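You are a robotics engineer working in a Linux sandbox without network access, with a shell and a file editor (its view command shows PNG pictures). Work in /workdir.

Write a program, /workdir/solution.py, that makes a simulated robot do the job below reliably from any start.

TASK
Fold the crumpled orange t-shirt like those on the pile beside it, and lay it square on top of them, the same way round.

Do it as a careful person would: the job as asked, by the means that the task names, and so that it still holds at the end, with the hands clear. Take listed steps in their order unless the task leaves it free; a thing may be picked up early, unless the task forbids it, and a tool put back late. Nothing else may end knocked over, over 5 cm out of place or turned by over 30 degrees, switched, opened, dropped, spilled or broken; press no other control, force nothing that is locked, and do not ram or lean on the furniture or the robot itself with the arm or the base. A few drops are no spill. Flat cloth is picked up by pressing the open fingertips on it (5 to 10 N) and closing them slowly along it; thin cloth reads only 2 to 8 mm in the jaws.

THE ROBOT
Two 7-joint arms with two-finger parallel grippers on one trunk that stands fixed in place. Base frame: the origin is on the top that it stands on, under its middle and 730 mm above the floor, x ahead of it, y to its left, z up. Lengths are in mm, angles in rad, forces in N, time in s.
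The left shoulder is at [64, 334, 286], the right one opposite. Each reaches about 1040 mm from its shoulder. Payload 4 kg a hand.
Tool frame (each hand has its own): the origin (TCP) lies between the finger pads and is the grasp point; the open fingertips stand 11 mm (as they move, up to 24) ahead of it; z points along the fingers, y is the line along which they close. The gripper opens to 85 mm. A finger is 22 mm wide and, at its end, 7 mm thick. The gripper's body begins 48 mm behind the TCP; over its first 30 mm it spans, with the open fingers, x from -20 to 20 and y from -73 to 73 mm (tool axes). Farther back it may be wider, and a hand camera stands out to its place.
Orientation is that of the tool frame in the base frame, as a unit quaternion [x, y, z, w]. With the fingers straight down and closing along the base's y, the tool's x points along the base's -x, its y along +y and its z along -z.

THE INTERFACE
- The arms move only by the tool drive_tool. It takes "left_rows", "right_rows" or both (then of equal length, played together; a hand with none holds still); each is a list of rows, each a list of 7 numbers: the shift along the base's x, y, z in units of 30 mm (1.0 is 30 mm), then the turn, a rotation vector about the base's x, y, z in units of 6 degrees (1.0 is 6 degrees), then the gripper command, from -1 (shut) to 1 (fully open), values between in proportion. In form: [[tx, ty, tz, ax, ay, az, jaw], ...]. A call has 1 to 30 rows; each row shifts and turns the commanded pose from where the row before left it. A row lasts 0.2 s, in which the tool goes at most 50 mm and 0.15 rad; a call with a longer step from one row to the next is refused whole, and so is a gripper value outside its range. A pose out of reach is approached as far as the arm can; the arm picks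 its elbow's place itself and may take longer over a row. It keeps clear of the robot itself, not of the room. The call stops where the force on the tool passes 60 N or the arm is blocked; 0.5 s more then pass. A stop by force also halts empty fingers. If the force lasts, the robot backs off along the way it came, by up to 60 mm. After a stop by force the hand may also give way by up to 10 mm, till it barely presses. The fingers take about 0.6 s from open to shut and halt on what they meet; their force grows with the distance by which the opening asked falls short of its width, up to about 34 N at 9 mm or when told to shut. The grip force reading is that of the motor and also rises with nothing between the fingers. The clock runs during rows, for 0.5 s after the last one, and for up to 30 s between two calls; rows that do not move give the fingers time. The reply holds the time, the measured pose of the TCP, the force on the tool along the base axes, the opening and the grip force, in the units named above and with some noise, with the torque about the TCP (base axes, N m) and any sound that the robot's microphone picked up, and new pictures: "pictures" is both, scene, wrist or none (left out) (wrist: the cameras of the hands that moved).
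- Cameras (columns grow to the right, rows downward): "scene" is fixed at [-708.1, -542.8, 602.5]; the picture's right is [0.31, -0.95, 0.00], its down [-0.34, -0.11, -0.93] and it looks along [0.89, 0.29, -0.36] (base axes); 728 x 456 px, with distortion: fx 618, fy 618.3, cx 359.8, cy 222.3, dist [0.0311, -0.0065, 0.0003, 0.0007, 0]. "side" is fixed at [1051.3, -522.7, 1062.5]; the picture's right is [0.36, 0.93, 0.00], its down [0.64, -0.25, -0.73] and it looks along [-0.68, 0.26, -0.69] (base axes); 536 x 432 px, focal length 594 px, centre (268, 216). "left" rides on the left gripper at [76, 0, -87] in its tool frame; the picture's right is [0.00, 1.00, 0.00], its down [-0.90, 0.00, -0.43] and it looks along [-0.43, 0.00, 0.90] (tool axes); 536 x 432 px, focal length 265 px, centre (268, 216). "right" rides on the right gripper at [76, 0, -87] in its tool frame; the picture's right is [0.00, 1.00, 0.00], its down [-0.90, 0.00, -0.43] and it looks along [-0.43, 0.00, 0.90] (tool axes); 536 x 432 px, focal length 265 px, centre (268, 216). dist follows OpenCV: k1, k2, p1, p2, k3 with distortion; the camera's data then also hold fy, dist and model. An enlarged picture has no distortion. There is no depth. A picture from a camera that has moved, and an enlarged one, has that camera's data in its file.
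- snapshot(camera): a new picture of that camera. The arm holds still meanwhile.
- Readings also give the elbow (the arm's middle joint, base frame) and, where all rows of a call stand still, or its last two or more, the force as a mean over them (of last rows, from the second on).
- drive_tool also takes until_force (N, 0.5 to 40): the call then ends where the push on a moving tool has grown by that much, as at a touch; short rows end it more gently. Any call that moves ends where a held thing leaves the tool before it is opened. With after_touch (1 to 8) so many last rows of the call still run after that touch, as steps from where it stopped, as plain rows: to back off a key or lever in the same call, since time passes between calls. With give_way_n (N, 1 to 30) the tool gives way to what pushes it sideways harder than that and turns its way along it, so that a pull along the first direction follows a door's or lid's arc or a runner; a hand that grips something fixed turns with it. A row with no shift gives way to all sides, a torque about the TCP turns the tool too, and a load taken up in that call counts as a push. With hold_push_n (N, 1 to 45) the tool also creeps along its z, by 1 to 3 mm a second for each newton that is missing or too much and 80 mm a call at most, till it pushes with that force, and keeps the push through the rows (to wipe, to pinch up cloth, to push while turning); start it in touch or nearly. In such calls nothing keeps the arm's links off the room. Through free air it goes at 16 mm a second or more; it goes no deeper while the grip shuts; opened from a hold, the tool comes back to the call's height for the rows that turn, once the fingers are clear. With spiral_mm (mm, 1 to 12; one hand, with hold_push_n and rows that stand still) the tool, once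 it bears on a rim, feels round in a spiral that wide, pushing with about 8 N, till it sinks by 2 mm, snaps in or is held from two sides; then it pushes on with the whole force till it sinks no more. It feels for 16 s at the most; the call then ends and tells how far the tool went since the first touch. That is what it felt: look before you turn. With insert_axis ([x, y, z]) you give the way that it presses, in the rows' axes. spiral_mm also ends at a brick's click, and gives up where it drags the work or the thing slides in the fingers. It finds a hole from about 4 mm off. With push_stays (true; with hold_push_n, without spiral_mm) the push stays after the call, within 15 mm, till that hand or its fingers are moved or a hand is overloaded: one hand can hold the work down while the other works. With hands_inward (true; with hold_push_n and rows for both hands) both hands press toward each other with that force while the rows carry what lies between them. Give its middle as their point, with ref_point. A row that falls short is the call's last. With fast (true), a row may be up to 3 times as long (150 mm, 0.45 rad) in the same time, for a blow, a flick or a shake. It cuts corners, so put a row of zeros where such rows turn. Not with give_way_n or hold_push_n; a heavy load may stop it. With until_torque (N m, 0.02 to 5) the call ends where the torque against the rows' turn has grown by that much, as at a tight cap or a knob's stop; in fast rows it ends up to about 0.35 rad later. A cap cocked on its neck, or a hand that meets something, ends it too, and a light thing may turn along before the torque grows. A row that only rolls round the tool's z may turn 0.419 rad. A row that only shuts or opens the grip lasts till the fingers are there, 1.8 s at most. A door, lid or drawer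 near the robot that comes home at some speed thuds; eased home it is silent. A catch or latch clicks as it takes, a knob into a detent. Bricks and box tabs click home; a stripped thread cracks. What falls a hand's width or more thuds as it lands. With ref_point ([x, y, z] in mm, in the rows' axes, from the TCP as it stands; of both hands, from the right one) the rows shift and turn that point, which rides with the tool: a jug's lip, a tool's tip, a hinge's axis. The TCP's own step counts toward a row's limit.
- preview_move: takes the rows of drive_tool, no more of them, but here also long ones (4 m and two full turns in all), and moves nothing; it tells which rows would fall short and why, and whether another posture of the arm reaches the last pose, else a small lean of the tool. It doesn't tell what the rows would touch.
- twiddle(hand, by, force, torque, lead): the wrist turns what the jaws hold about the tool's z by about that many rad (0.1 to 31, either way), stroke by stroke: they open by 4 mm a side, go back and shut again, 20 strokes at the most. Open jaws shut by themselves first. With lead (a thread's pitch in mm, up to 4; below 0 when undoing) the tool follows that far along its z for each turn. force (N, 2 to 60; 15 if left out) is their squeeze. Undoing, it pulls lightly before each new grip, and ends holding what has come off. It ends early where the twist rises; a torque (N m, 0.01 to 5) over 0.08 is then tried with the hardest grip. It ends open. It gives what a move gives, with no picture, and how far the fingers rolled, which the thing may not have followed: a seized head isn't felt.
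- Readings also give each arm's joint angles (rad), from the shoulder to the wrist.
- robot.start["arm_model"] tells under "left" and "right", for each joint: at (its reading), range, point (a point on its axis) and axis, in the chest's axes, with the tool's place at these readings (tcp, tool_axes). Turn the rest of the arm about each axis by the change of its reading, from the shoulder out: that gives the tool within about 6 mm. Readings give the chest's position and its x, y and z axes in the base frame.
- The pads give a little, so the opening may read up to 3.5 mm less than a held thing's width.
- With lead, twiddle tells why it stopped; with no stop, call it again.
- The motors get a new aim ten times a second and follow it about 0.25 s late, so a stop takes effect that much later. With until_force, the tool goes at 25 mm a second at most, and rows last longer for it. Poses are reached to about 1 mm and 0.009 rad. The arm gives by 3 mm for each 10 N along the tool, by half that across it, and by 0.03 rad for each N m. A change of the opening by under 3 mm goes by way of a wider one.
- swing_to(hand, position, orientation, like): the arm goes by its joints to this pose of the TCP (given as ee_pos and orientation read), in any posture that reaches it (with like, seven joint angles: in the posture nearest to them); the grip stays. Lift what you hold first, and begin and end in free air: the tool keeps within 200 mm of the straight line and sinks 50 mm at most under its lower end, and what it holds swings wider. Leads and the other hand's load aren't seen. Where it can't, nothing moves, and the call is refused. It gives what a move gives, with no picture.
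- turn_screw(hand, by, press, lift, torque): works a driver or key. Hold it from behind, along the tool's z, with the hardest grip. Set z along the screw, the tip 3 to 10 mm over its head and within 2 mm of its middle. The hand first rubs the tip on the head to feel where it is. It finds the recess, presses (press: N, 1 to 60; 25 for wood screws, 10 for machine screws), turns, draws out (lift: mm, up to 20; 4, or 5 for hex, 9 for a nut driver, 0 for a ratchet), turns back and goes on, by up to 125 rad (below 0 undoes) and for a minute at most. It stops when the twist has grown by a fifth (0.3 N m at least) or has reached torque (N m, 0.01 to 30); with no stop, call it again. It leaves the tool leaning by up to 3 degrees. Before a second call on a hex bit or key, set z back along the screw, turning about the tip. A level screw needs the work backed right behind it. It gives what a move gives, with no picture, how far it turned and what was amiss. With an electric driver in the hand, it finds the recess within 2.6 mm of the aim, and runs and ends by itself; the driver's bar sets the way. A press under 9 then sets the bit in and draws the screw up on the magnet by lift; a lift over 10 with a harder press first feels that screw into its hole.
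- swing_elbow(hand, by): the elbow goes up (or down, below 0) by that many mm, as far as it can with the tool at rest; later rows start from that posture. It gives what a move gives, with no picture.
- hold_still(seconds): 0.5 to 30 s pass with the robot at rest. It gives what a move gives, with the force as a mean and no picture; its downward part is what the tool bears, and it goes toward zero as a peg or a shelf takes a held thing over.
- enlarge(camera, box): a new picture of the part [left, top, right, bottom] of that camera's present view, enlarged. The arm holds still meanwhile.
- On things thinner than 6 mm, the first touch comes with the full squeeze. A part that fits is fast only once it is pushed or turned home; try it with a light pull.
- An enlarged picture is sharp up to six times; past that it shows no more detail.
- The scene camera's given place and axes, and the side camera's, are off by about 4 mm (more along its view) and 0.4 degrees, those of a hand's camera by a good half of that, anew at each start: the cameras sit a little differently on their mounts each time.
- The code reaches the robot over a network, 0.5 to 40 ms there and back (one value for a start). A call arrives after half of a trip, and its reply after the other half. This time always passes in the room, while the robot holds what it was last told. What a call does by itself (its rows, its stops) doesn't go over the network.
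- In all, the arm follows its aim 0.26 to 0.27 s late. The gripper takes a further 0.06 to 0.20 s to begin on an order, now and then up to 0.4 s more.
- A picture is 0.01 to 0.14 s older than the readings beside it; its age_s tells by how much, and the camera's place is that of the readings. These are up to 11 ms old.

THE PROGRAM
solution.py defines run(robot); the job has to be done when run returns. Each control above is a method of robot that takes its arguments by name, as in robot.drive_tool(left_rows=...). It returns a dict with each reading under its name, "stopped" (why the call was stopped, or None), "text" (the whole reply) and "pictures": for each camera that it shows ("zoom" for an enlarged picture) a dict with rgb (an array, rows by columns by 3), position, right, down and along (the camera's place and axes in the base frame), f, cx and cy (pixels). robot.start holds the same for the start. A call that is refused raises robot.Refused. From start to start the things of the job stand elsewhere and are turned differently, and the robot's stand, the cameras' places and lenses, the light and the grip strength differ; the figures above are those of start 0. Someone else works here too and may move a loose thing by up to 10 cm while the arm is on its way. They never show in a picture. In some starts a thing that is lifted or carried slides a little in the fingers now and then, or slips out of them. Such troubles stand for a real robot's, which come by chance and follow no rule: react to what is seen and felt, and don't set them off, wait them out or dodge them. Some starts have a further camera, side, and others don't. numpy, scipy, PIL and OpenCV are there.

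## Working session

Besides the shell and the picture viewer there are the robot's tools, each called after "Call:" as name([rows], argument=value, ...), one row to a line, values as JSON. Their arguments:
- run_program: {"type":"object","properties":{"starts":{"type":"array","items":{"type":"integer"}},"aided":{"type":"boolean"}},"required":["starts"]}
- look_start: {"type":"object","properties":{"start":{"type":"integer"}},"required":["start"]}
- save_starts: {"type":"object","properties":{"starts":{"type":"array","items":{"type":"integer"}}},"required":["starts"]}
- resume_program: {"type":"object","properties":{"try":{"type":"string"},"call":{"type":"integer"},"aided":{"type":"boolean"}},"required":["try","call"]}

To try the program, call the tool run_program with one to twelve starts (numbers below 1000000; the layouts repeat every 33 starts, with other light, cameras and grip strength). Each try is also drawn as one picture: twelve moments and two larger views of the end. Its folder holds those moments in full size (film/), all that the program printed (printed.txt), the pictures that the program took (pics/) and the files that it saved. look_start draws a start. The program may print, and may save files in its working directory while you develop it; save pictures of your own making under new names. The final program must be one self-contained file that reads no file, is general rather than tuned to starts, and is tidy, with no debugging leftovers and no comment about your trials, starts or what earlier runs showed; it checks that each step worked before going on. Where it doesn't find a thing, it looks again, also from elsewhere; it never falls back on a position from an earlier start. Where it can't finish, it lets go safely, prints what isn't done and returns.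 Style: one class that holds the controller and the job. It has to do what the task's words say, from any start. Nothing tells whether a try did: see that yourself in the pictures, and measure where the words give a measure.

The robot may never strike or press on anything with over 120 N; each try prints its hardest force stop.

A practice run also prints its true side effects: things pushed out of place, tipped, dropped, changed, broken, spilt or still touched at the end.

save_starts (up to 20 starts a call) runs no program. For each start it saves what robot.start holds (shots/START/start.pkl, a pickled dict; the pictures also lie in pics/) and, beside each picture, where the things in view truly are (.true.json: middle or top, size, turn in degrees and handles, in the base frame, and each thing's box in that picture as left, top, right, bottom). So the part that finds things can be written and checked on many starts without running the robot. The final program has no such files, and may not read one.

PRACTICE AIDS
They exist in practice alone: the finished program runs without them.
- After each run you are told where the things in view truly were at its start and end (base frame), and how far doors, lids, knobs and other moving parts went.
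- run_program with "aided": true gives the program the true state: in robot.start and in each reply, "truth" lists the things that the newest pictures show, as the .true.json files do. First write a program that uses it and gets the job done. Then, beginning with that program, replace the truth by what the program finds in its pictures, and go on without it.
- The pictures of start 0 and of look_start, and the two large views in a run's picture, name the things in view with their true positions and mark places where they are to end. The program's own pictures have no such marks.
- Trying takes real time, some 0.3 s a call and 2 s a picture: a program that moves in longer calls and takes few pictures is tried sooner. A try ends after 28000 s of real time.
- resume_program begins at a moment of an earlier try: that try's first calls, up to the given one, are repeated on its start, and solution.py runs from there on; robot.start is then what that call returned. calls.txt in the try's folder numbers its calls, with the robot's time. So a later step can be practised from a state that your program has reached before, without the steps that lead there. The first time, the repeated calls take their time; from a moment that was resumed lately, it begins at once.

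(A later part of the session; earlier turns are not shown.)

Call:
run_program(starts=[37,38,41,42,43,45,47,49,53,61,64,65], aided=true)

```text
start 37: the program ran to its end; ended at 112 s after 37 calls; force stops 0; side effects: none; picture: runs/012_start37/film.png
truly, at the start (base frame, mm): orange junior crew t-shirt middle [345.0, -110.0, 26.0], its own corners (two of the hem, then the upper outer ends) [[324.0, -54.0, 6.0], [370.0, -82.0, 2.0], [311.0, -118.0, 1.0], [491.0, -114.0, 7.0]], the middle of its top edge [382.0, -151.0, 2.0], 20% lying open; folded orange t-shirt middle [403.0, 247.0, 52.0], turned 90.0 degrees; folded orange t-shirt middle [403.0, 246.0, 31.0], turned 91.0 degrees; folded orange t-shirt middle [400.0, 254.0, 10.0], turned 89.0 degrees
truly, at the end (base frame, mm): orange junior crew t-shirt middle [407.0, 251.0, 71.0], its own corners (two of the hem, then the upper outer ends) [[320.0, 212.0, 64.0], [317.0, 325.0, 66.0], [366.0, 264.0, 63.0], [358.0, 268.0, 65.0]], the middle of its top edge [283.0, 233.0, 62.0], 32% lying open; folded orange t-shirt middle [403.0, 247.0, 52.0], turned 90.0 degrees; folded orange t-shirt middle [403.0, 246.0, 31.0], turned 91.0 degrees; folded orange t-shirt middle [400.0, 254.0, 10.0], turned 89.0 degrees
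variant 7
['pick_up', 'spread', 'halve', 'lay_on_pile']

start 38: the program ran to its end; ended at 136 s after 37 calls; force stops 0; side effects: none; picture: runs/012_start38/film.png
truly, at the start (base frame, mm): orange junior crew t-shirt middle [359.0, -127.0, 26.0], its own corners (two of the hem, then the upper outer ends) [[360.0, -68.0, 6.0], [392.0, -110.0, 2.0], [324.0, -123.0, 1.0], [493.0, -184.0, 7.0]], the middle of its top edge [378.0, -179.0, 2.0], 20% lying open; folded orange t-shirt middle [403.0, 247.0, 52.0], turned 90.0 degrees; folded orange t-shirt middle [403.0, 246.0, 31.0], turned 91.0 degrees; folded orange t-shirt middle [400.0, 254.0, 10.0], turned 89.0 degrees
truly, at the end (base frame, mm): orange junior crew t-shirt middle [420.0, 258.0, 72.0], its own corners (two of the hem, then the upper outer ends) [[330.0, 199.0, 66.0], [353.0, 246.0, 64.0], [445.0, 307.0, 63.0], [422.0, 240.0, 79.0]], the middle of its top edge [300.0, 255.0, 73.0], 31% lying open; folded orange t-shirt middle [403.0, 247.0, 52.0], turned 90.0 degrees; folded orange t-shirt middle [403.0, 246.0, 31.0], turned 91.0 degrees; folded orange t-shirt middle [400.0, 254.0, 10.0], turned 89.0 degrees
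variant 5
['pick_up', 'spread', 'halve', 'lay_on_pile']

start 41: the program ran to its end; ended at 127 s after 55 calls; force stops 1, the hardest at 60 N; side effects: crew tee is still touched; picture: runs/012_start41/film.png
truly, at the start (base frame, mm): orange junior crew t-shirt middle [365.0, -78.0, 26.0], its own corners (two of the hem, then the upper outer ends) [[367.0, -19.0, 6.0], [398.0, -62.0, 2.0], [330.0, -73.0, 1.0], [498.0, -137.0, 7.0]], the middle of its top edge [383.0, -130.0, 2.0], 20% lying open; folded orange t-shirt middle [403.0, 247.0, 52.0], turned 90.0 degrees; folded orange t-shirt middle [403.0, 246.0, 31.0], turned 91.0 degrees; folded orange t-shirt middle [400.0, 254.0, 10.0], turned 89.0 degrees
truly, at the end (base frame, mm): orange junior crew t-shirt middle [202.0, 231.0, 61.0], its own corners (two of the hem, then the upper outer ends) [[213.0, 215.0, 25.0], [294.0, 302.0, 298.0], [143.0, 219.0, 10.0], [78.0, 316.0, 2.0]], the middle of its top edge [155.0, 160.0, 1.0], 24% lying open; folded orange t-shirt middle [417.0, 267.0, 52.0], turned 93.0 degrees; folded orange t-shirt middle [411.0, 252.0, 31.0], turned 97.0 degrees; folded orange t-shirt middle [400.0, 254.0, 10.0], turned 89.0 degrees
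variant 8
Going on from a new look: stopped in row 13 (left hand): the force on the tool passed its limit at 60 N (the readings are from after the stop); the commanded pose is now the measured one
Going on from a new look: the shirt is not where it was
Going on from a new look: the shirt is not to be seen
Going on from a new look: the shirt is not where it was
Going on from a new look: the shirt is not to be seen
Not done: the shirt does not lie folded and square on the pile.
['pick_up', 'spread']

start 42: the program ran to its end; ended at 116 s after 34 calls; force stops 0; side effects: none; picture: runs/012_start42/film.png
truly, at the start (base frame, mm): orange junior crew t-shirt middle [369.0, -88.0, 26.0], its own corners (two of the hem, then the upper outer ends) [[328.0, -45.0, 6.0], [381.0, -53.0, 2.0], [341.0, -109.0, 1.0], [505.0, -36.0, 7.0]], the middle of its top edge [419.0, -112.0, 2.0], 20% lying open; folded orange t-shirt middle [403.0, 247.0, 52.0], turned 90.0 degrees; folded orange t-shirt middle [403.0, 246.0, 31.0], turned 91.0 degrees; folded orange t-shirt middle [400.0, 254.0, 10.0], turned 89.0 degrees
truly, at the end (base frame, mm): orange junior crew t-shirt middle [413.0, 257.0, 70.0], its own corners (two of the hem, then the upper outer ends) [[318.0, 234.0, 64.0], [322.0, 359.0, 65.0], [469.0, 338.0, 81.0], [376.0, 268.0, 72.0]], the middle of its top edge [289.0, 268.0, 67.0], 31% lying open; folded orange t-shirt middle [378.0, 278.0, 52.0], turned 99.0 degrees; folded orange t-shirt middle [393.0, 257.0, 31.0], turned 95.0 degrees; folded orange t-shirt middle [388.0, 261.0, 10.0], turned 92.0 degrees
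variant 8
['pick_up', 'spread', 'halve', 'lay_on_pile']

start 43: the program ran to its end; ended at 113 s after 36 calls; force stops 0; side effects: none; picture: runs/012_start43/film.png
truly, at the start (base frame, mm): orange junior crew t-shirt middle [412.0, -115.0, 26.0], its own corners (two of the hem, then the upper outer ends) [[396.0, -58.0, 6.0], [439.0, -89.0, 2.0], [378.0, -121.0, 1.0], [558.0, -131.0, 7.0]], the middle of its top edge [446.0, -159.0, 2.0], 20% lying open; folded orange t-shirt middle [403.0, 247.0, 52.0], turned 90.0 degrees; folded orange t-shirt middle [403.0, 246.0, 31.0], turned 91.0 degrees
truly, at the end (base frame, mm): orange junior crew t-shirt middle [429.0, 247.0, 77.0], its own corners (two of the hem, then the upper outer ends) [[366.0, 254.0, 64.0], [339.0, 284.0, 64.0], [448.0, 293.0, 70.0], [385.0, 279.0, 64.0]], the middle of its top edge [299.0, 253.0, 65.0], 29% lying open; folded orange t-shirt middle [403.0, 248.0, 52.0], turned 90.0 degrees; folded orange t-shirt middle [403.0, 246.0, 31.0], turned 91.0 degrees; folded orange t-shirt middle [400.0, 254.0, 10.0], turned 89.0 degrees
variant 9
['pick_up', 'spread', 'halve', 'lay_on_pile']

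start 45: the program ran to its end; ended at 101 s after 29 calls; force stops 0; side effects: none; picture: runs/012_start45/film.png
truly, at the start (base frame, mm): orange junior crew t-shirt middle [330.0, -20.0, 26.0], its own corners (two of the hem, then the upper outer ends) [[305.0, 34.0, 6.0], [353.0, 10.0, 2.0], [297.0, -31.0, 1.0], [476.0, -14.0, 7.0]], the middle of its top edge [370.0, -59.0, 2.0], 20% lying open; folded orange t-shirt middle [403.0, 248.0, 52.0], turned 90.0 degrees; folded orange t-shirt middle [403.0, 246.0, 31.0], turned 91.0 degrees; folded orange t-shirt middle [400.0, 254.0, 10.0], turned 89.0 degrees
truly, at the end (base frame, mm): orange junior crew t-shirt middle [342.0, -53.0, 10.0], its own corners (two of the hem, then the upper outer ends) [[68.0, -174.0, 2.0], [329.0, -201.0, 2.0], [483.0, 37.0, 6.0], [380.0, -212.0, 3.0]], the middle of its top edge [496.0, 34.0, 2.0], 48% lying open; folded orange t-shirt middle [403.0, 248.0, 52.0], turned 90.0 degrees; folded orange t-shirt middle [403.0, 246.0, 31.0], turned 91.0 degrees; folded orange t-shirt middle [400.0, 254.0, 10.0], turned 89.0 degrees
variant 9
Going on from a new look: stopped in row 4 (right hand): the held thing left the tool; the commanded pose is now the measured one
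['pick_up', 'spread', 'halve', 'spread']

start 47: the program ran to its end; ended at 114 s after 36 calls; force stops 0; side effects: none; picture: runs/012_start47/film.png
truly, at the start (base frame, mm): orange junior crew t-shirt middle [377.0, -93.0, 26.0], its own corners (two of the hem, then the upper outer ends) [[365.0, -35.0, 6.0], [406.0, -69.0, 2.0], [343.0, -97.0, 1.0], [521.0, -119.0, 7.0]], the middle of its top edge [407.0, -140.0, 2.0], 21% lying open; folded orange t-shirt middle [403.0, 247.0, 52.0], turned 90.0 degrees; folded orange t-shirt middle [403.0, 246.0, 31.0], turned 91.0 degrees; folded orange t-shirt middle [400.0, 254.0, 10.0], turned 89.0 degrees
truly, at the end (base frame, mm): orange junior crew t-shirt middle [404.0, 244.0, 76.0], its own corners (two of the hem, then the upper outer ends) [[282.0, 191.0, 62.0], [327.0, 329.0, 64.0], [425.0, 258.0, 67.0], [378.0, 226.0, 73.0]], the middle of its top edge [322.0, 257.0, 68.0], 31% lying open; folded orange t-shirt middle [403.0, 248.0, 52.0], turned 90.0 degrees; folded orange t-shirt middle [403.0, 246.0, 31.0], turned 91.0 degrees; folded orange t-shirt middle [400.0, 254.0, 10.0], turned 89.0 degrees
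variant 10
['pick_up', 'spread', 'halve', 'lay_on_pile']

start 49: the program ran to its end; ended at 123 s after 36 calls; force stops 0; side effects: none; picture: runs/012_start49/film.png
truly, at the start (base frame, mm): orange junior crew t-shirt middle [392.0, -111.0, 26.0], its own corners (two of the hem, then the upper outer ends) [[384.0, -52.0, 6.0], [423.0, -90.0, 2.0], [357.0, -112.0, 1.0], [533.0, -149.0, 7.0]], the middle of its top edge [418.0, -160.0, 2.0], 20% lying open; folded orange t-shirt middle [403.0, 248.0, 52.0], turned 90.0 degrees; folded orange t-shirt middle [403.0, 246.0, 31.0], turned 91.0 degrees; folded orange t-shirt middle [400.0, 254.0, 10.0], turned 89.0 degrees
truly, at the end (base frame, mm): orange junior crew t-shirt middle [425.0, 256.0, 77.0], its own corners (two of the hem, then the upper outer ends) [[316.0, 213.0, 64.0], [331.0, 321.0, 64.0], [420.0, 225.0, 87.0], [423.0, 262.0, 63.0]], the middle of its top edge [341.0, 248.0, 79.0], 27% lying open; folded orange t-shirt middle [402.0, 245.0, 52.0], turned 90.0 degrees; folded orange t-shirt middle [403.0, 244.0, 31.0], turned 91.0 degrees; folded orange t-shirt middle [399.0, 252.0, 10.0], turned 88.0 degrees
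variant 10
['pick_up', 'spread', 'halve', 'lay_on_pile']

start 53: the program ran to its end; ended at 121 s after 50 calls; force stops 1, the hardest at 60 N; side effects: none; picture: runs/012_start53/film.png
truly, at the start (base frame, mm): orange junior crew t-shirt middle [334.0, -85.0, 26.0], its own corners (two of the hem, then the upper outer ends) [[309.0, -31.0, 6.0], [357.0, -55.0, 2.0], [301.0, -96.0, 1.0], [480.0, -77.0, 7.0]], the middle of its top edge [374.0, -123.0, 2.0], 20% lying open; folded orange t-shirt middle [403.0, 247.0, 52.0], turned 90.0 degrees; folded orange t-shirt middle [403.0, 246.0, 31.0], turned 91.0 degrees; folded orange t-shirt middle [400.0, 254.0, 10.0], turned 89.0 degrees
truly, at the end (base frame, mm): orange junior crew t-shirt middle [342.0, 327.0, 36.0], its own corners (two of the hem, then the upper outer ends) [[196.0, 197.0, 2.0], [284.0, 216.0, 37.0], [449.0, 430.0, -86.0], [368.0, 281.0, 63.0]], the middle of its top edge [366.0, 401.0, -75.0], 22% lying open; folded orange t-shirt middle [407.0, 257.0, 52.0], turned 90.0 degrees; folded orange t-shirt middle [405.0, 252.0, 31.0], turned 92.0 degrees; folded orange t-shirt middle [401.0, 258.0, 10.0], turned 88.0 degrees
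variant 8
Going on from a new look: stopped in row 12 (left hand): the force on the tool passed its limit at 60 N (the readings are from after the stop); the commanded pose is now the measured one
Going on from a new look: the shirt is not where it was
Going on from a new look: the shirt is not to be seen
Going on from a new look: the shirt is not to be seen
Not done: the shirt does not lie folded and square on the pile.
['pick_up', 'spread', 'halve']

start 61: the program ran to its end; ended at 127 s after 36 calls; force stops 0; side effects: none; picture: runs/012_start61/film.png
truly, at the start (base frame, mm): orange junior crew t-shirt middle [318.0, -93.0, 26.0], its own corners (two of the hem, then the upper outer ends) [[304.0, -35.0, 6.0], [346.0, -68.0, 2.0], [284.0, -97.0, 1.0], [463.0, -113.0, 7.0]], the middle of its top edge [350.0, -138.0, 2.0], 20% lying open; folded orange t-shirt middle [403.0, 247.0, 52.0], turned 90.0 degrees; folded orange t-shirt middle [403.0, 246.0, 31.0], turned 91.0 degrees; folded orange t-shirt middle [400.0, 254.0, 10.0], turned 89.0 degrees
truly, at the end (base frame, mm): orange junior crew t-shirt middle [406.0, 247.0, 70.0], its own corners (two of the hem, then the upper outer ends) [[299.0, 147.0, 45.0], [305.0, 273.0, 64.0], [413.0, 262.0, 65.0], [448.0, 155.0, 65.0]], the middle of its top edge [290.0, 247.0, 69.0], 33% lying open; folded orange t-shirt middle [403.0, 247.0, 52.0], turned 90.0 degrees; folded orange t-shirt middle [403.0, 246.0, 31.0], turned 91.0 degrees; folded orange t-shirt middle [400.0, 254.0, 10.0], turned 89.0 degrees
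variant 8
['pick_up', 'spread', 'halve', 'lay_on_pile']

start 64: the program ran to its end; ended at 129 s after 38 calls; force stops 0; side effects: none; picture: runs/012_start64/film.png
truly, at the start (base frame, mm): orange junior crew t-shirt middle [399.0, -123.0, 26.0], its own corners (two of the hem, then the upper outer ends) [[366.0, -74.0, 6.0], [417.0, -90.0, 2.0], [368.0, -139.0, 1.0], [542.0, -94.0, 7.0]], the middle of its top edge [444.0, -155.0, 2.0], 20% lying open; folded orange t-shirt middle [403.0, 247.0, 52.0], turned 90.0 degrees; folded orange t-shirt middle [403.0, 246.0, 31.0], turned 91.0 degrees; folded orange t-shirt middle [400.0, 254.0, 10.0], turned 89.0 degrees
truly, at the end (base frame, mm): orange junior crew t-shirt middle [408.0, 255.0, 79.0], its own corners (two of the hem, then the upper outer ends) [[327.0, 274.0, 64.0], [325.0, 341.0, 64.0], [458.0, 341.0, 85.0], [341.0, 269.0, 70.0]], the middle of its top edge [300.0, 268.0, 77.0], 26% lying open; folded orange t-shirt middle [403.0, 248.0, 52.0], turned 90.0 degrees; folded orange t-shirt middle [403.0, 246.0, 31.0], turned 91.0 degrees; folded orange t-shirt middle [400.0, 254.0, 10.0], turned 89.0 degrees
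variant 8
Going on from a new look: an arm fell short of its aim
['pick_up', 'spread', 'halve', 'lay_on_pile']

start 65: the program ran to its end; ended at 140 s after 37 calls; force stops 0; side effects: none; picture: runs/012_start65/film.png
truly, at the start (base frame, mm): orange junior crew t-shirt middle [365.0, -112.0, 26.0], its own corners (two of the hem, then the upper outer ends) [[334.0, -61.0, 6.0], [384.0, -80.0, 2.0], [333.0, -126.0, 1.0], [509.0, -90.0, 7.0]], the middle of its top edge [408.0, -146.0, 2.0], 21% lying open; folded orange t-shirt middle [403.0, 247.0, 52.0], turned 90.0 degrees; folded orange t-shirt middle [403.0, 246.0, 31.0], turned 91.0 degrees; folded orange t-shirt middle [400.0, 254.0, 10.0], turned 89.0 degrees
truly, at the end (base frame, mm): orange junior crew t-shirt middle [423.0, 267.0, 59.0], its own corners (two of the hem, then the upper outer ends) [[282.0, 170.0, 57.0], [320.0, 383.0, 2.0], [388.0, 356.0, 16.0], [397.0, 275.0, 64.0]], the middle of its top edge [339.0, 236.0, 68.0], 36% lying open; folded orange t-shirt middle [403.0, 247.0, 52.0], turned 90.0 degrees; folded orange t-shirt middle [403.0, 246.0, 31.0], turned 91.0 degrees; folded orange t-shirt middle [400.0, 254.0, 10.0], turned 89.0 degrees
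variant 2
['pick_up', 'spread', 'halve', 'lay_on_pile']
```

```bash
cd /workdir && mkdir -p old/src012 && cp src/* dev/e8.py old/src012/ && python3 dev/st.py 'runs/012_*' 'after lay_on_pile' 5 1.1 600 200 450 50 && for r in runs/012_*; do echo $r $(head -1 $r/log.txt); grep -h 'extents\|END\|TROUBLE\|STAGE\|fit_outline' $r/log.txt | cut -c1-330 | sed 's/\.0\b//g;s/np.float64//g' | tail -n +3; done
```

```text
runs/012_start37 variant 7 ((128, 65), 1.5707963267948966, 1, 0, 44.0, 10, 0, 22.0)
STAGE spread ['right']
  extents [[-95, 60], [-144, 100], [-223, 109], [-292, 91], [-250, 71]] widths [[-152, 157], [-273, 215], [-208, 237], [-139, 159]] abcdn [[97, -64], [174, -285], [235, 18], [-273, -36], [-35, 105]]
  > fit_outline (array([ 337.5 , -173.14,   -2.07]), (0.8050161899129922))
STAGE halve [array([ 337.5 , -173.14,   -2.07]), np.True_, 0]
  extents [[-148, 61], [-150, 89], [-150, 85], [-148, 78], [-149, 32]] widths [[-180, 170], [-182, 174], [-170, 155], [-141, 123]] abcdn [[-157, 53], [106, 19], [146, -69], [-167, -57], [-7, 87]]
STAGE lay_on_pile [array([330.7 , -72.47,  -2.68]), 0]
  extents [[0, 0], [-139, 78], [-145, 96], [-151, 90], [-21, 70]] widths [[-110, 133], [-100, 140], [-90, 151], [-84, 155]] abcdn [[-4, 61], [109, 50], [42, 9], [47, 16], [22, 95]]
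  END print [-19.  22.] 0.13 out 20 abcdn [[-30, 83], [83, 86], [22, 37], [26, 45], [-10, 120]]
runs/012_start38 variant 5 ((95, 78), 0.0, 1, 0, 34.0, 10, 0, 30.0)
STAGE spread ['left']
  extents [[-89, 64], [-143, 98], [-230, 100], [-320, 91], [-358, 25]] widths [[-141, 166], [-272, 195], [-227, 151], [-147, 116]] abcdn [[118, -61], [146, -349], [254, 12], [-273, -20], [-18, 102]]
  > fit_outline (array([299.76, -62.4 ,   1.84]), (0.9017811575259869))
STAGE halve [array([299.76, -62.4 ,   1.84]), np.True_, 0]
  extents [[-105, 56], [-115, 95], [-120, 114], [-130, 115], [-129, 34]] widths [[-174, 177], [-173, 169], [-163, 150], [-138, 135]] abcdn [[-131, 67], [75, 74], [127, -83], [-152, -34], [-3, 83]]
STAGE lay_on_pile [array([325.27, -88.7 ,  -2.59]), 0]
  extents [[0, 0], [-112, 89], [-127, 103], [-126, 105], [0, 0]] widths [[-115, 138], [-117, 141], [-113, 137], [-107, 133]] abcdn [[-45, 65], [3, 44], [68, -45], [0, -25], [10, 97]]
  END print [-1.  4.] -0.05 out 31 abcdn [[-43, 71], [4, 48], [65, -44], [-2, -21], [13, 101]]
runs/012_start41 variant 8 ((110, 74), 1.5707963267948966, 0, 0, 56.0, 0, -15, 30.0)
STAGE spread ['right']
TROUBLE stopped in row 13 (left hand): the force on the tool passed its limit at 60 N (the readings are from after the stop); the commanded pose is now the measured one
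TROUBLE the shirt is not where it was
TROUBLE the shirt is not to be seen
TROUBLE the shirt is not where it was
TROUBLE the shirt is not to be seen
runs/012_start42 variant 8 ((110, 74), 1.5707963267948966, 0, 0, 56.0, 0, -15, 30.0)
STAGE spread ['left']
  extents [[-84, 60], [-139, 92], [-223, 98], [-313, 93], [-369, 73]] widths [[-132, 173], [-198, 245], [-210, 234], [-138, 165]] abcdn [[127, -51], [154, -362], [244, -5], [-251, -5], [-11, 104]]
  > fit_outline (array([441.75, -67.56,  -0.17]), (0.8916631208033301))
STAGE halve [array([441.75, -67.56,  -0.17]), np.True_, 0]
  extents [[-135, 89], [-137, 97], [-138, 102], [-137, 101], [-137, 93]] widths [[-167, 175], [-172, 163], [-159, 165], [-155, 156]] abcdn [[-142, 87], [136, 64], [111, -84], [-115, -72], [4, 98]]
STAGE lay_on_pile [array([319.75, -26.2 ,  -1.65]), 0]
  extents [[0, 0], [-126, 100], [-128, 116], [-137, 126], [0, 0]] widths [[-104, 127], [-103, 131], [-104, 127], [-105, 116]] abcdn [[-24, 67], [101, 71], [90, -77], [14, 11], [8, 98]]
  END print [ 5. 15.] -0.07 out 28 abcdn [[-15, 83], [110, 79], [89, -68], [19, 25], [19, 112]]
runs/012_start43 variant 9 ((145, 55), 1.5707963267948966, 1, 0, 34.0, 10, -15, 30.0)
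STAGE spread ['right']
  extents [[-79, 71], [-137, 99], [-230, 106], [-296, 97], [-263, 76]] widths [[-128, 171], [-211, 243], [-236, 238], [-160, 171]] abcdn [[116, -72], [141, -303], [247, -4], [-265, 4], [-12, 105]]
  > fit_outline (array([ 335.76, -182.93,   -2.07]), (0.8838628214556608))
STAGE halve [array([ 335.76, -182.93,   -2.07]), np.True_, 0]
  extents [[-137, 88], [-139, 90], [-142, 89], [-140, 82], [-139, 69]] widths [[-173, 173], [-210, 172], [-180, 171], [-161, 152]] abcdn [[-150, 80], [163, 41], [157, -56], [-211, -35], [-4, 85]]
STAGE lay_on_pile [array([316.01, -77.69,  -2.55]), 0]
  extents [[0, 0], [-145, 112], [-144, 116], [-145, 110], [0, 0]] widths [[-103, 107], [-106, 111], [-107, 118], [-108, 117]] abcdn [[11, 44], [41, 71], [52, -37], [37, 25], [9, 111]]
  END print [-3. -3.] -0.01 out 36 abcdn [[9, 41], [39, 68], [48, -41], [34, 22], [7, 108]]
runs/012_start45 variant 9 ((145, 55), 1.5707963267948966, 1, 0, 34.0, 10, -15, 30.0)
STAGE spread ['right']
  extents [[-84, 66], [-157, 95], [-267, 100], [-238, 93], [-217, 71]] widths [[-135, 170], [-215, 245], [-222, 240], [-149, 164]] abcdn [[100, -110], [145, -331], [256, -3], [-269, -2], [-10, 100]]
  > fit_outline (array([ 323.83, -124.66,   -1.97]), (0.8919486871454865))
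STAGE halve [array([ 323.83, -124.66,   -1.97]), np.True_, 0]
TROUBLE stopped in row 4 (right hand): the held thing left the tool; the commanded pose is now the measured one
STAGE spread ['left']
  > fit_outline (array([362.61, -23.95,  -0.52]), (0.501530890691004))
runs/012_start47 variant 10 ((150, 42), 0.0, 1, 0, 44.0, 0, 0, 40.0)
STAGE spread ['right']
  > fit_outline (array([ 333.52, -183.66,   -2.06]), (0.838169169368511))
STAGE halve [array([ 333.52, -183.66,   -2.06]), np.True_, 0]
  extents [[-112, 119], [-127, 121], [-127, 116], [-120, 103], [-111, 79]] widths [[-167, 170], [-236, 240], [-237, 206], [-166, 141]] abcdn [[-154, 111], [146, 64], [237, -30], [-251, 8], [1, 66]]
STAGE lay_on_pile [array([320.46, -68.28,  -2.69]), 0]
  extents [[0, 0], [-111, 115], [-117, 126], [-120, 110], [0, 0]] widths [[-106, 111], [-122, 122], [-124, 124], [-124, 109]] abcdn [[-56, 119], [84, 80], [17, -21], [-17, 24], [12, 82]]
  END print [-5. -0.] -0.04 out 23 abcdn [[-56, 121], [82, 76], [12, -22], [-20, 25], [10, 81]]
runs/012_start49 variant 10 ((150, 42), 0.0, 1, 0, 44.0, 0, 0, 40.0)
STAGE spread ['right']
  extents [[-94, 77], [-163, 104], [-247, 108], [-282, 99], [-247, 75]] widths [[-146, 173], [-235, 249], [-236, 248], [-172, 173]] abcdn [[107, -99], [162, -292], [255, 5], [-267, 8], [-5, 114]]
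  > fit_outline (array([ 341.37, -168.65,   -2.08]), (0.8668987338445758))
STAGE halve [array([ 341.37, -168.65,   -2.08]), np.True_, 0]
  extents [[-114, 110], [-125, 117], [-128, 107], [-127, 95], [-128, 72]] widths [[-181, 176], [-239, 252], [-212, 213], [-160, 146]] abcdn [[-149, 106], [152, 49], [241, -24], [-242, -24], [-7, 41]]
STAGE lay_on_pile [array([317.92, -73.86,  -2.7 ]), 0]
  extents [[0, 0], [-101, 67], [-119, 136], [-130, 122], [0, 100]] widths [[-85, 118], [-90, 121], [-88, 134], [-83, 140]] abcdn [[-10, 111], [96, 86], [-7, 6], [29, -0], [22, 83]]
  END print [-14. -17.] 0.09 out 21 abcdn [[-34, 92], [74, 78], [-22, -12], [15, -15], [1, 67]]
runs/012_start53 variant 8 ((110, 74), 1.5707963267948966, 0, 0, 56.0, 0, -15, 30.0)
STAGE spread ['right']
TROUBLE stopped in row 12 (left hand): the force on the tool passed its limit at 60 N (the readings are from after the stop); the commanded pose is now the measured one
  extents [[-83, 61], [-141, 97], [-230, 102], [-316, 95], [-301, 74]] widths [[-131, 171], [-224, 245], [-214, 231], [-141, 166]] abcdn [[105, -89], [152, -323], [244, -11], [-266, -10], [-16, 100]]
  > fit_outline (array([ 313.75, -209.51,   -2.03]), (0.8752763841766864))
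STAGE halve [array([ 313.75, -209.51,   -2.03]), np.True_, 0]
TROUBLE the shirt is not where it was
TROUBLE the shirt is not to be seen
TROUBLE the shirt is not to be seen
runs/012_start61 variant 8 ((110, 74), 1.5707963267948966, 0, 0, 56.0, 0, -15, 30.0)
STAGE spread ['left']
  extents [[-100, 67], [-154, 102], [-230, 115], [-262, 93], [-245, 73]] widths [[-213, 151], [-287, 212], [-218, 233], [-151, 157]] abcdn [[92, -82], [149, -301], [231, 11], [-279, -41], [-40, 101]]
  > fit_outline (array([292.43, -59.55,   1.93]), (0.8453130723544092))
STAGE halve [array([292.43, -59.55,   1.93]), np.True_, 0]
  extents [[-102, 88], [-110, 131], [-116, 135], [-124, 114], [-128, 81]] widths [[-155, 174], [-159, 168], [-147, 157], [-146, 150]] abcdn [[-132, 99], [113, 44], [101, -71], [-149, -40], [10, 107]]
STAGE lay_on_pile [array([360.27, -75.34,  -2.6 ]), 0]
  extents [[-50, 47], [-124, 108], [-121, 114], [-110, 103], [0, 0]] widths [[-133, 116], [-146, 111], [-154, 106], [-141, 101]] abcdn [[-124, 81], [2, 86], [1, -22], [-102, -67], [-25, 99]]
  END print [19. 10.] -0.09 out 26 abcdn [[-97, 101], [29, 95], [18, -13], [-89, -48], [3, 110]]
runs/012_start64 variant 8 ((110, 74), 1.5707963267948966, 0, 0, 56.0, 0, -15, 30.0)
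STAGE spread ['left']
TROUBLE an arm fell short of its aim
  extents [[-113, 56], [-152, 77], [-217, 104], [-288, 89], [-325, 44]] widths [[-171, 169], [-261, 171], [-189, 152], [-129, 136]] abcdn [[99, -49], [189, -316], [154, 16], [-279, -56], [-55, 85]]
  > fit_outline (array([402.27,  22.48,   1.5 ]), (0.8821108150688907))
STAGE halve [array([402.27,  22.48,   1.5 ]), np.True_, 0]
  extents [[-132, 95], [-136, 108], [-131, 115], [-120, 97], [-113, 32]] widths [[-181, 179], [-184, 169], [-180, 148], [-180, 133]] abcdn [[-163, 83], [100, 52], [98, -71], [-94, -76], [3, 94]]
STAGE lay_on_pile [array([344.95, -73.44,  -2.69]), 0]
  extents [[0, 0], [-94, 77], [-147, 89], [-123, 91], [-118, 0]] widths [[-83, 146], [-86, 140], [-91, 135], [-91, 126]] abcdn [[32, 56], [99, 67], [115, -65], [29, 42], [23, 82]]
  END print [-15.  24.] -0.12 out 13 abcdn [[23, 76], [90, 79], [92, -54], [18, 62], [17, 103]]
runs/012_start65 variant 2 ((128, 53), 0.0, 0, 0, 44.0, 0, 15, 30.0)
STAGE spread ['left']
  extents [[-96, 70], [-154, 96], [-238, 100], [-286, 89], [-213, 67]] widths [[-146, 191], [-265, 188], [-246, 184], [-162, 153]] abcdn [[104, -78], [136, -369], [188, -7], [-278, -7], [-14, 97]]
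  > fit_outline (array([397.25,  21.33,   1.46]), (0.8465842209516583))
STAGE halve [array([397.25,  21.33,   1.46]), np.True_, 0]
  extents [[-104, 143], [-109, 145], [-111, 146], [-111, 135], [-109, 54]] widths [[-166, 164], [-244, 191], [-222, 176], [-164, 137]] abcdn [[-143, 143], [78, 87], [153, -57], [-258, -13], [-9, 57]]
STAGE lay_on_pile [array([338.63, -62.14,  -2.65]), 0]
  extents [[0, 0], [-103, 105], [-115, 129], [-120, 112], [-97, 81]] widths [[-101, 145], [-100, 147], [-96, 157], [-93, 151]] abcdn [[-57, 140], [152, 85], [119, 19], [38, 17], [4, 78]]
  END print [-10. -16.] 0.09 out 38 abcdn [[-79, 119], [134, 82], [108, 14], [27, 4], [-12, 62]]
```

View /workdir/dev/o.png

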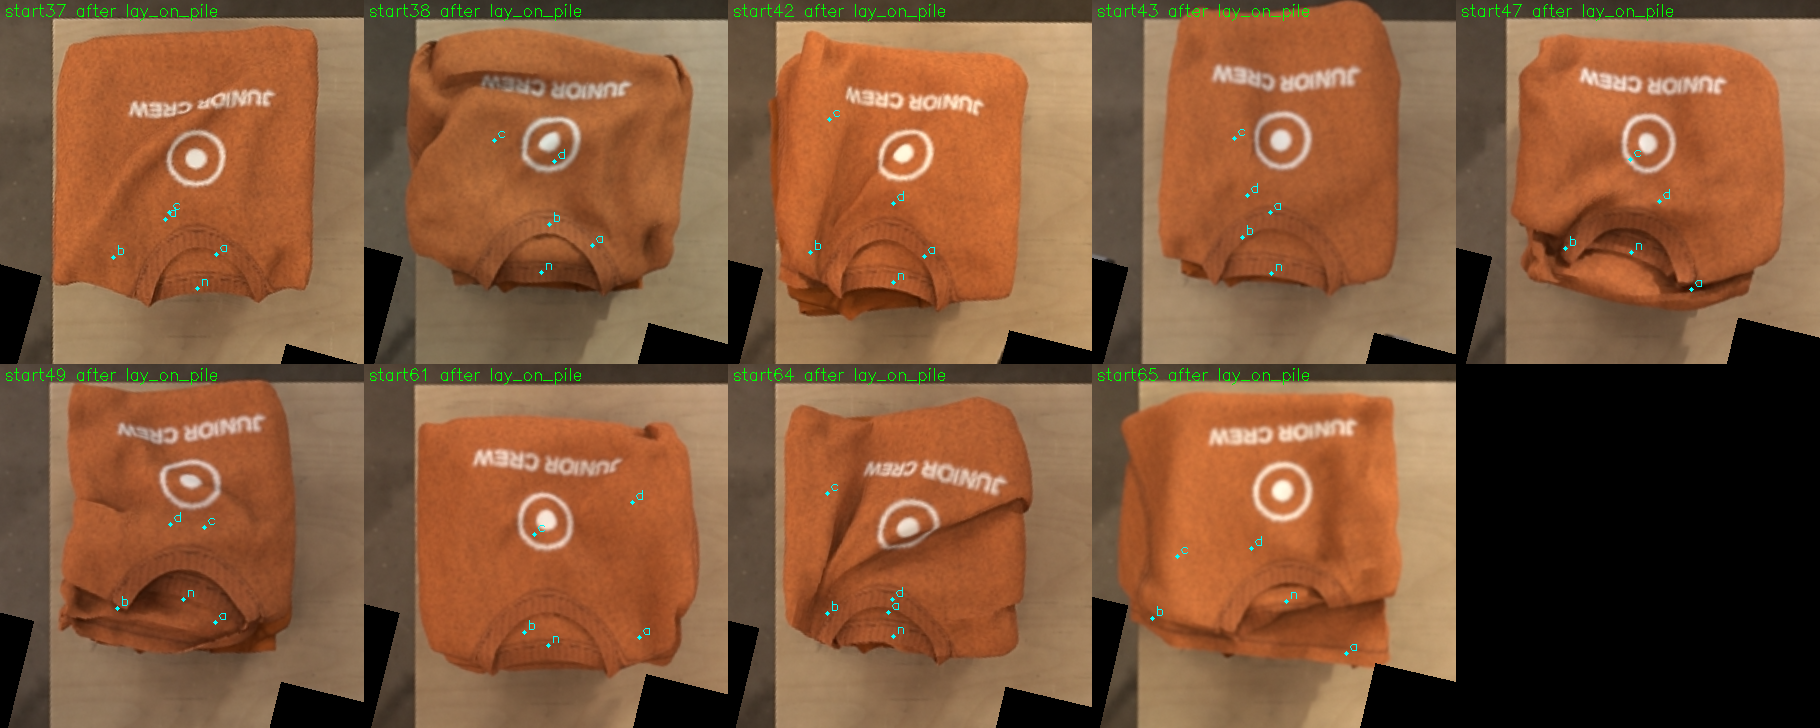

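```bash
cd /workdir && python3 dev/st.py 'runs/012_*' 'after halve' 5 1.7 620 40 260 -380; for s in 41 53 64 45; do echo == $s; grep -B14 -m1 'TROUBLE' runs/012_start$s/log.txt | grep -v TRUTH | cut -c1-250; done
```

```text
== 41
     r [ 433. -321.  313.] [ 1.11  0.   -0.  ] err [-0.6 -0.3  3.2] 0.4 F[-0.4, 0.1, -0.4] w3.4 g31.9 q[0.04 0.16 0.02 1.66 0.   1.32 1.09]
  drape ['left', 'right'] least margin 0.0 at (np.int64(34), np.int64(63)) lean 0.12
#14 [239 t=47.8 cpu 0.0] drive_tool n=12 {'pictures': 'wrist', 'fast': True}
     l [ 64.  46. 400.] [-1.24  0.    0.  ] err [ 0.4  1.8 -0.4] 0.3 F[-0.4, -0.1, -1.0] w2.2 g25.5 q[ 1.14 -0.07 -0.38  1.62 -0.02  1.58 -0.28]
     r [ 217. -412.  400.] [-1.24  0.02 -0.07] err [-0.9 -0.6  0.1] 0.2 F[-0.8, 0.0, -0.9] w3.4 g31.5 q[-0.4  -0.37  0.    1.84  0.05  1.62 -0.84]
SHOT hang spread 14
#15 [287 t=50.8 cpu 0.0] drive_tool n=17 {}
     l [377. 145.  85.] [-1.24 -0.   -0.01] err [-10.2  -8.3 -30.2] 0.5 F[0.4, -0.8, -0.5] w1.9 g24.2 q[ 0.55  0.48  0.04  2.09 -0.05  0.57  0.77]
     r [ 525. -304.   70.] [-1.24  0.03 -0.1 ] err [-16.5  -2.4 -44.5] 0.8 F[-0.8, -0.5, -1.7] w3.4 g32.1 q[-0.02  0.67 -0.22  1.78  0.37  0.72 -1.67]
     ! stops so far: 1, the hardest at 60 N
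     ! stopped in row 13 (left hand): the force on the tool passed its limit at 60 N (the readings are from after the stop); the commanded pose is now the measured one
TROUBLE stopped in row 13 (left hand): the force on the tool passed its limit at 60 N (the readings are from after the stop); the commanded pose is now the measured one
== 53
     r [ 428. -316.  311.] [1.11 0.   0.  ] err [2.5 1.1 1. ] 0.2 F[0.2, -0.6, -0.5] w3.6 g31.2 q[0.04 0.16 0.   1.68 0.   1.31 1.08]
  drape ['left', 'right'] least margin -1.0 at (np.int64(34), np.int64(63)) lean 0.14
#14 [253 t=47.7 cpu 0.0] drive_tool n=12 {'pictures': 'wrist', 'fast': True}
     l [ 57.  43. 402.] [-1.24  0.    0.  ] err [1.3 3.5 1.8] 0.4 F[0.0, -0.5, 1.1] w2.3 g20.2 q[ 1.14 -0.06 -0.4   1.61 -0.02  1.59 -0.3 ]
     r [ 211. -416.  402.] [-1.24  0.01 -0.08] err [ 1.1 -0.8  2. ] 0.5 F[-0.3, 0.8, -0.2] w3.1 g30.6 q[-0.43 -0.37 -0.02  1.84  0.07  1.63 -0.82]
SHOT hang spread 14
#15 [296 t=50.7 cpu 0.0] drive_tool n=17 {}
     l [351. 140.  85.] [-1.24 -0.   -0.  ] err [-28.2  -9.  -29.9] 0.3 F[-0.2, -0.1, 0.9] w2.3 g20.4 q[ 0.6   0.45  0.03  2.14 -0.03  0.55  0.7 ]
     r [ 506. -315.   86.] [-1.24  0.01 -0.14] err [-27.1  -8.8 -28.9] 0.7 F[-1.0, -0.4, -1.3] w3.1 g30.4 q[-0.05  0.63 -0.26  1.81  0.43  0.77 -1.72]
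     ! stops so far: 1, the hardest at 60 N
     ! stopped in row 12 (left hand): the force on the tool passed its limit at 60 N (the readings are from after the stop); the commanded pose is now the measured one
TROUBLE stopped in row 12 (left hand): the force on the tool passed its limit at 60 N (the readings are from after the stop); the commanded pose is now the measured one
== 64
     l [114. 108. 310.] [1.56 0.   0.  ] err [ 2.2 -1.4 -0.1] 0.2 F[-0.5, 0.4, 0.5] w3.3 g37.8 q[ 1.72 -0.2   0.31  2.02  0.06  1.32 -2.99]
     r [372. -74.  26.] [-0.51  0.    0.  ] err [1.7 1.2 6.4] 0.5 F[0.0, -2.0, 16.2] w2.0 g33.6 q[ 0.7   0.67  0.02  2.01 -0.02  0.46 -1.17]
  drape ['right', 'left'] least margin 3.0 at (np.int64(29), np.int64(55)) lean 0.62
#14 [285 t=54.6 cpu 0.1] drive_tool n=12 {'pictures': 'wrist', 'fast': True}
     l [405. 252. 399.] [-0.84 -0.05 -0.01] err [-1.  -3.6 -0.9] 0.3 F[0.1, -0.9, -0.8] w3.3 g37.6 q[ 2.42 -0.77  1.17  1.45  0.7   1.95 -0.24]
     r [ 724. -104.  395.] [-0.85  0.6   0.18] err [-0.9  0.6 -4.9] 0.4 F[-0.5, -1.4, 0.2] w2.0 g33.1 q[ 0.42  0.51  0.15  1.08 -0.07  0.93 -1.14]
SHOT hang spread 14
#15 [316 t=57.4 cpu 0.0] drive_tool n=17 {}
     l [209.  81. 136.] [-0.85 -0.08 -0.02] err [58.9 53.2 21.2] 0.3 F[0.6, -0.7, -0.4] w2.9 g37.7 q[ 3.06 -0.74  1.66  2.26  0.82  0.99 -1.06]
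     r [ 503. -298.  102.] [-0.85  0.24  0.04] err [ 33.7  33.3 -13.4] 0.5 F[-0.7, -0.4, -0.1] w2.0 g32.4 q[ 0.09  0.47  0.06  2.06 -0.16  0.37 -0.75]
     ! left hand out of reach, approached as far as the arm can: row 10 (row 10: joint 1 at its end (1 is at the shoulder); short by 46.0 mm and 0.0 rad)
TROUBLE an arm fell short of its aim
== 45
     l [ 168. -119.   92.] [ 1.18  0.01 -0.  ] err [-1.   0.4  0.9] 0.5 F[-0.8, -0.8, 0.2] w85.1 g0.1 q[ 1.3   0.62 -0.06  1.76  0.06  0.76 -2.57]
     r [ 435. -231.   91.] [ 1.17 -0.    0.  ] err [-1.6  0.2  0.4] 0.2 F[0.4, -0.2, 0.0] w84.5 g0.1 q[ 0.18  0.51 -0.09  2.    0.06  0.64  0.86]
SHOT hover halve 18
#19 [388 t=68.3 cpu 0.0] drive_tool n=10 {}
     l [ 171. -122.   26.] [ 1.18  0.01 -0.01] err [ 2.2 -2.7  6.2] 0.8 F[1.5, -0.8, 9.2] w3.3 g36.5 q[ 1.31  0.75 -0.04  1.8   0.06  0.59 -2.57]
     r [ 437. -229.   26.] [ 1.18 -0.    0.01] err [0.5 1.8 6.3] 0.6 F[-2.2, 1.2, 15.8] w7.6 g4.4 q[ 0.2   0.66 -0.08  2.04  0.09  0.44  0.84]
  drape ['left', 'right'] least margin 29.0 at (np.int64(35), np.int64(70)) lean 0.01
#20 [404 t=69.4 cpu 0.0] drive_tool n=12 {'pictures': 'wrist', 'fast': True}
     l [ 170. -116.   74.] [ 1.18  0.01 -0.02] err [  35.   -93.6 -382.3] 32.1 F[0.1, -1.3, 5.5] w3.3 g36.7 q[ 1.29  0.64 -0.06  1.8   0.06  0.68 -2.57]
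     r [ 439. -222.   70.] [1.18 0.   0.  ] err [ 138.8   31.9 -386.3] 32.0 F[0.5, 1.1, 2.3] w0.1 g29.4 q[ 0.2   0.56 -0.09  2.    0.09  0.58  0.82]
     ! stopped in row 4 (right hand): the held thing left the tool; the commanded pose is now the measured one
TROUBLE stopped in row 4 (right hand): the held thing left the tool; the commanded pose is now the measured one
```

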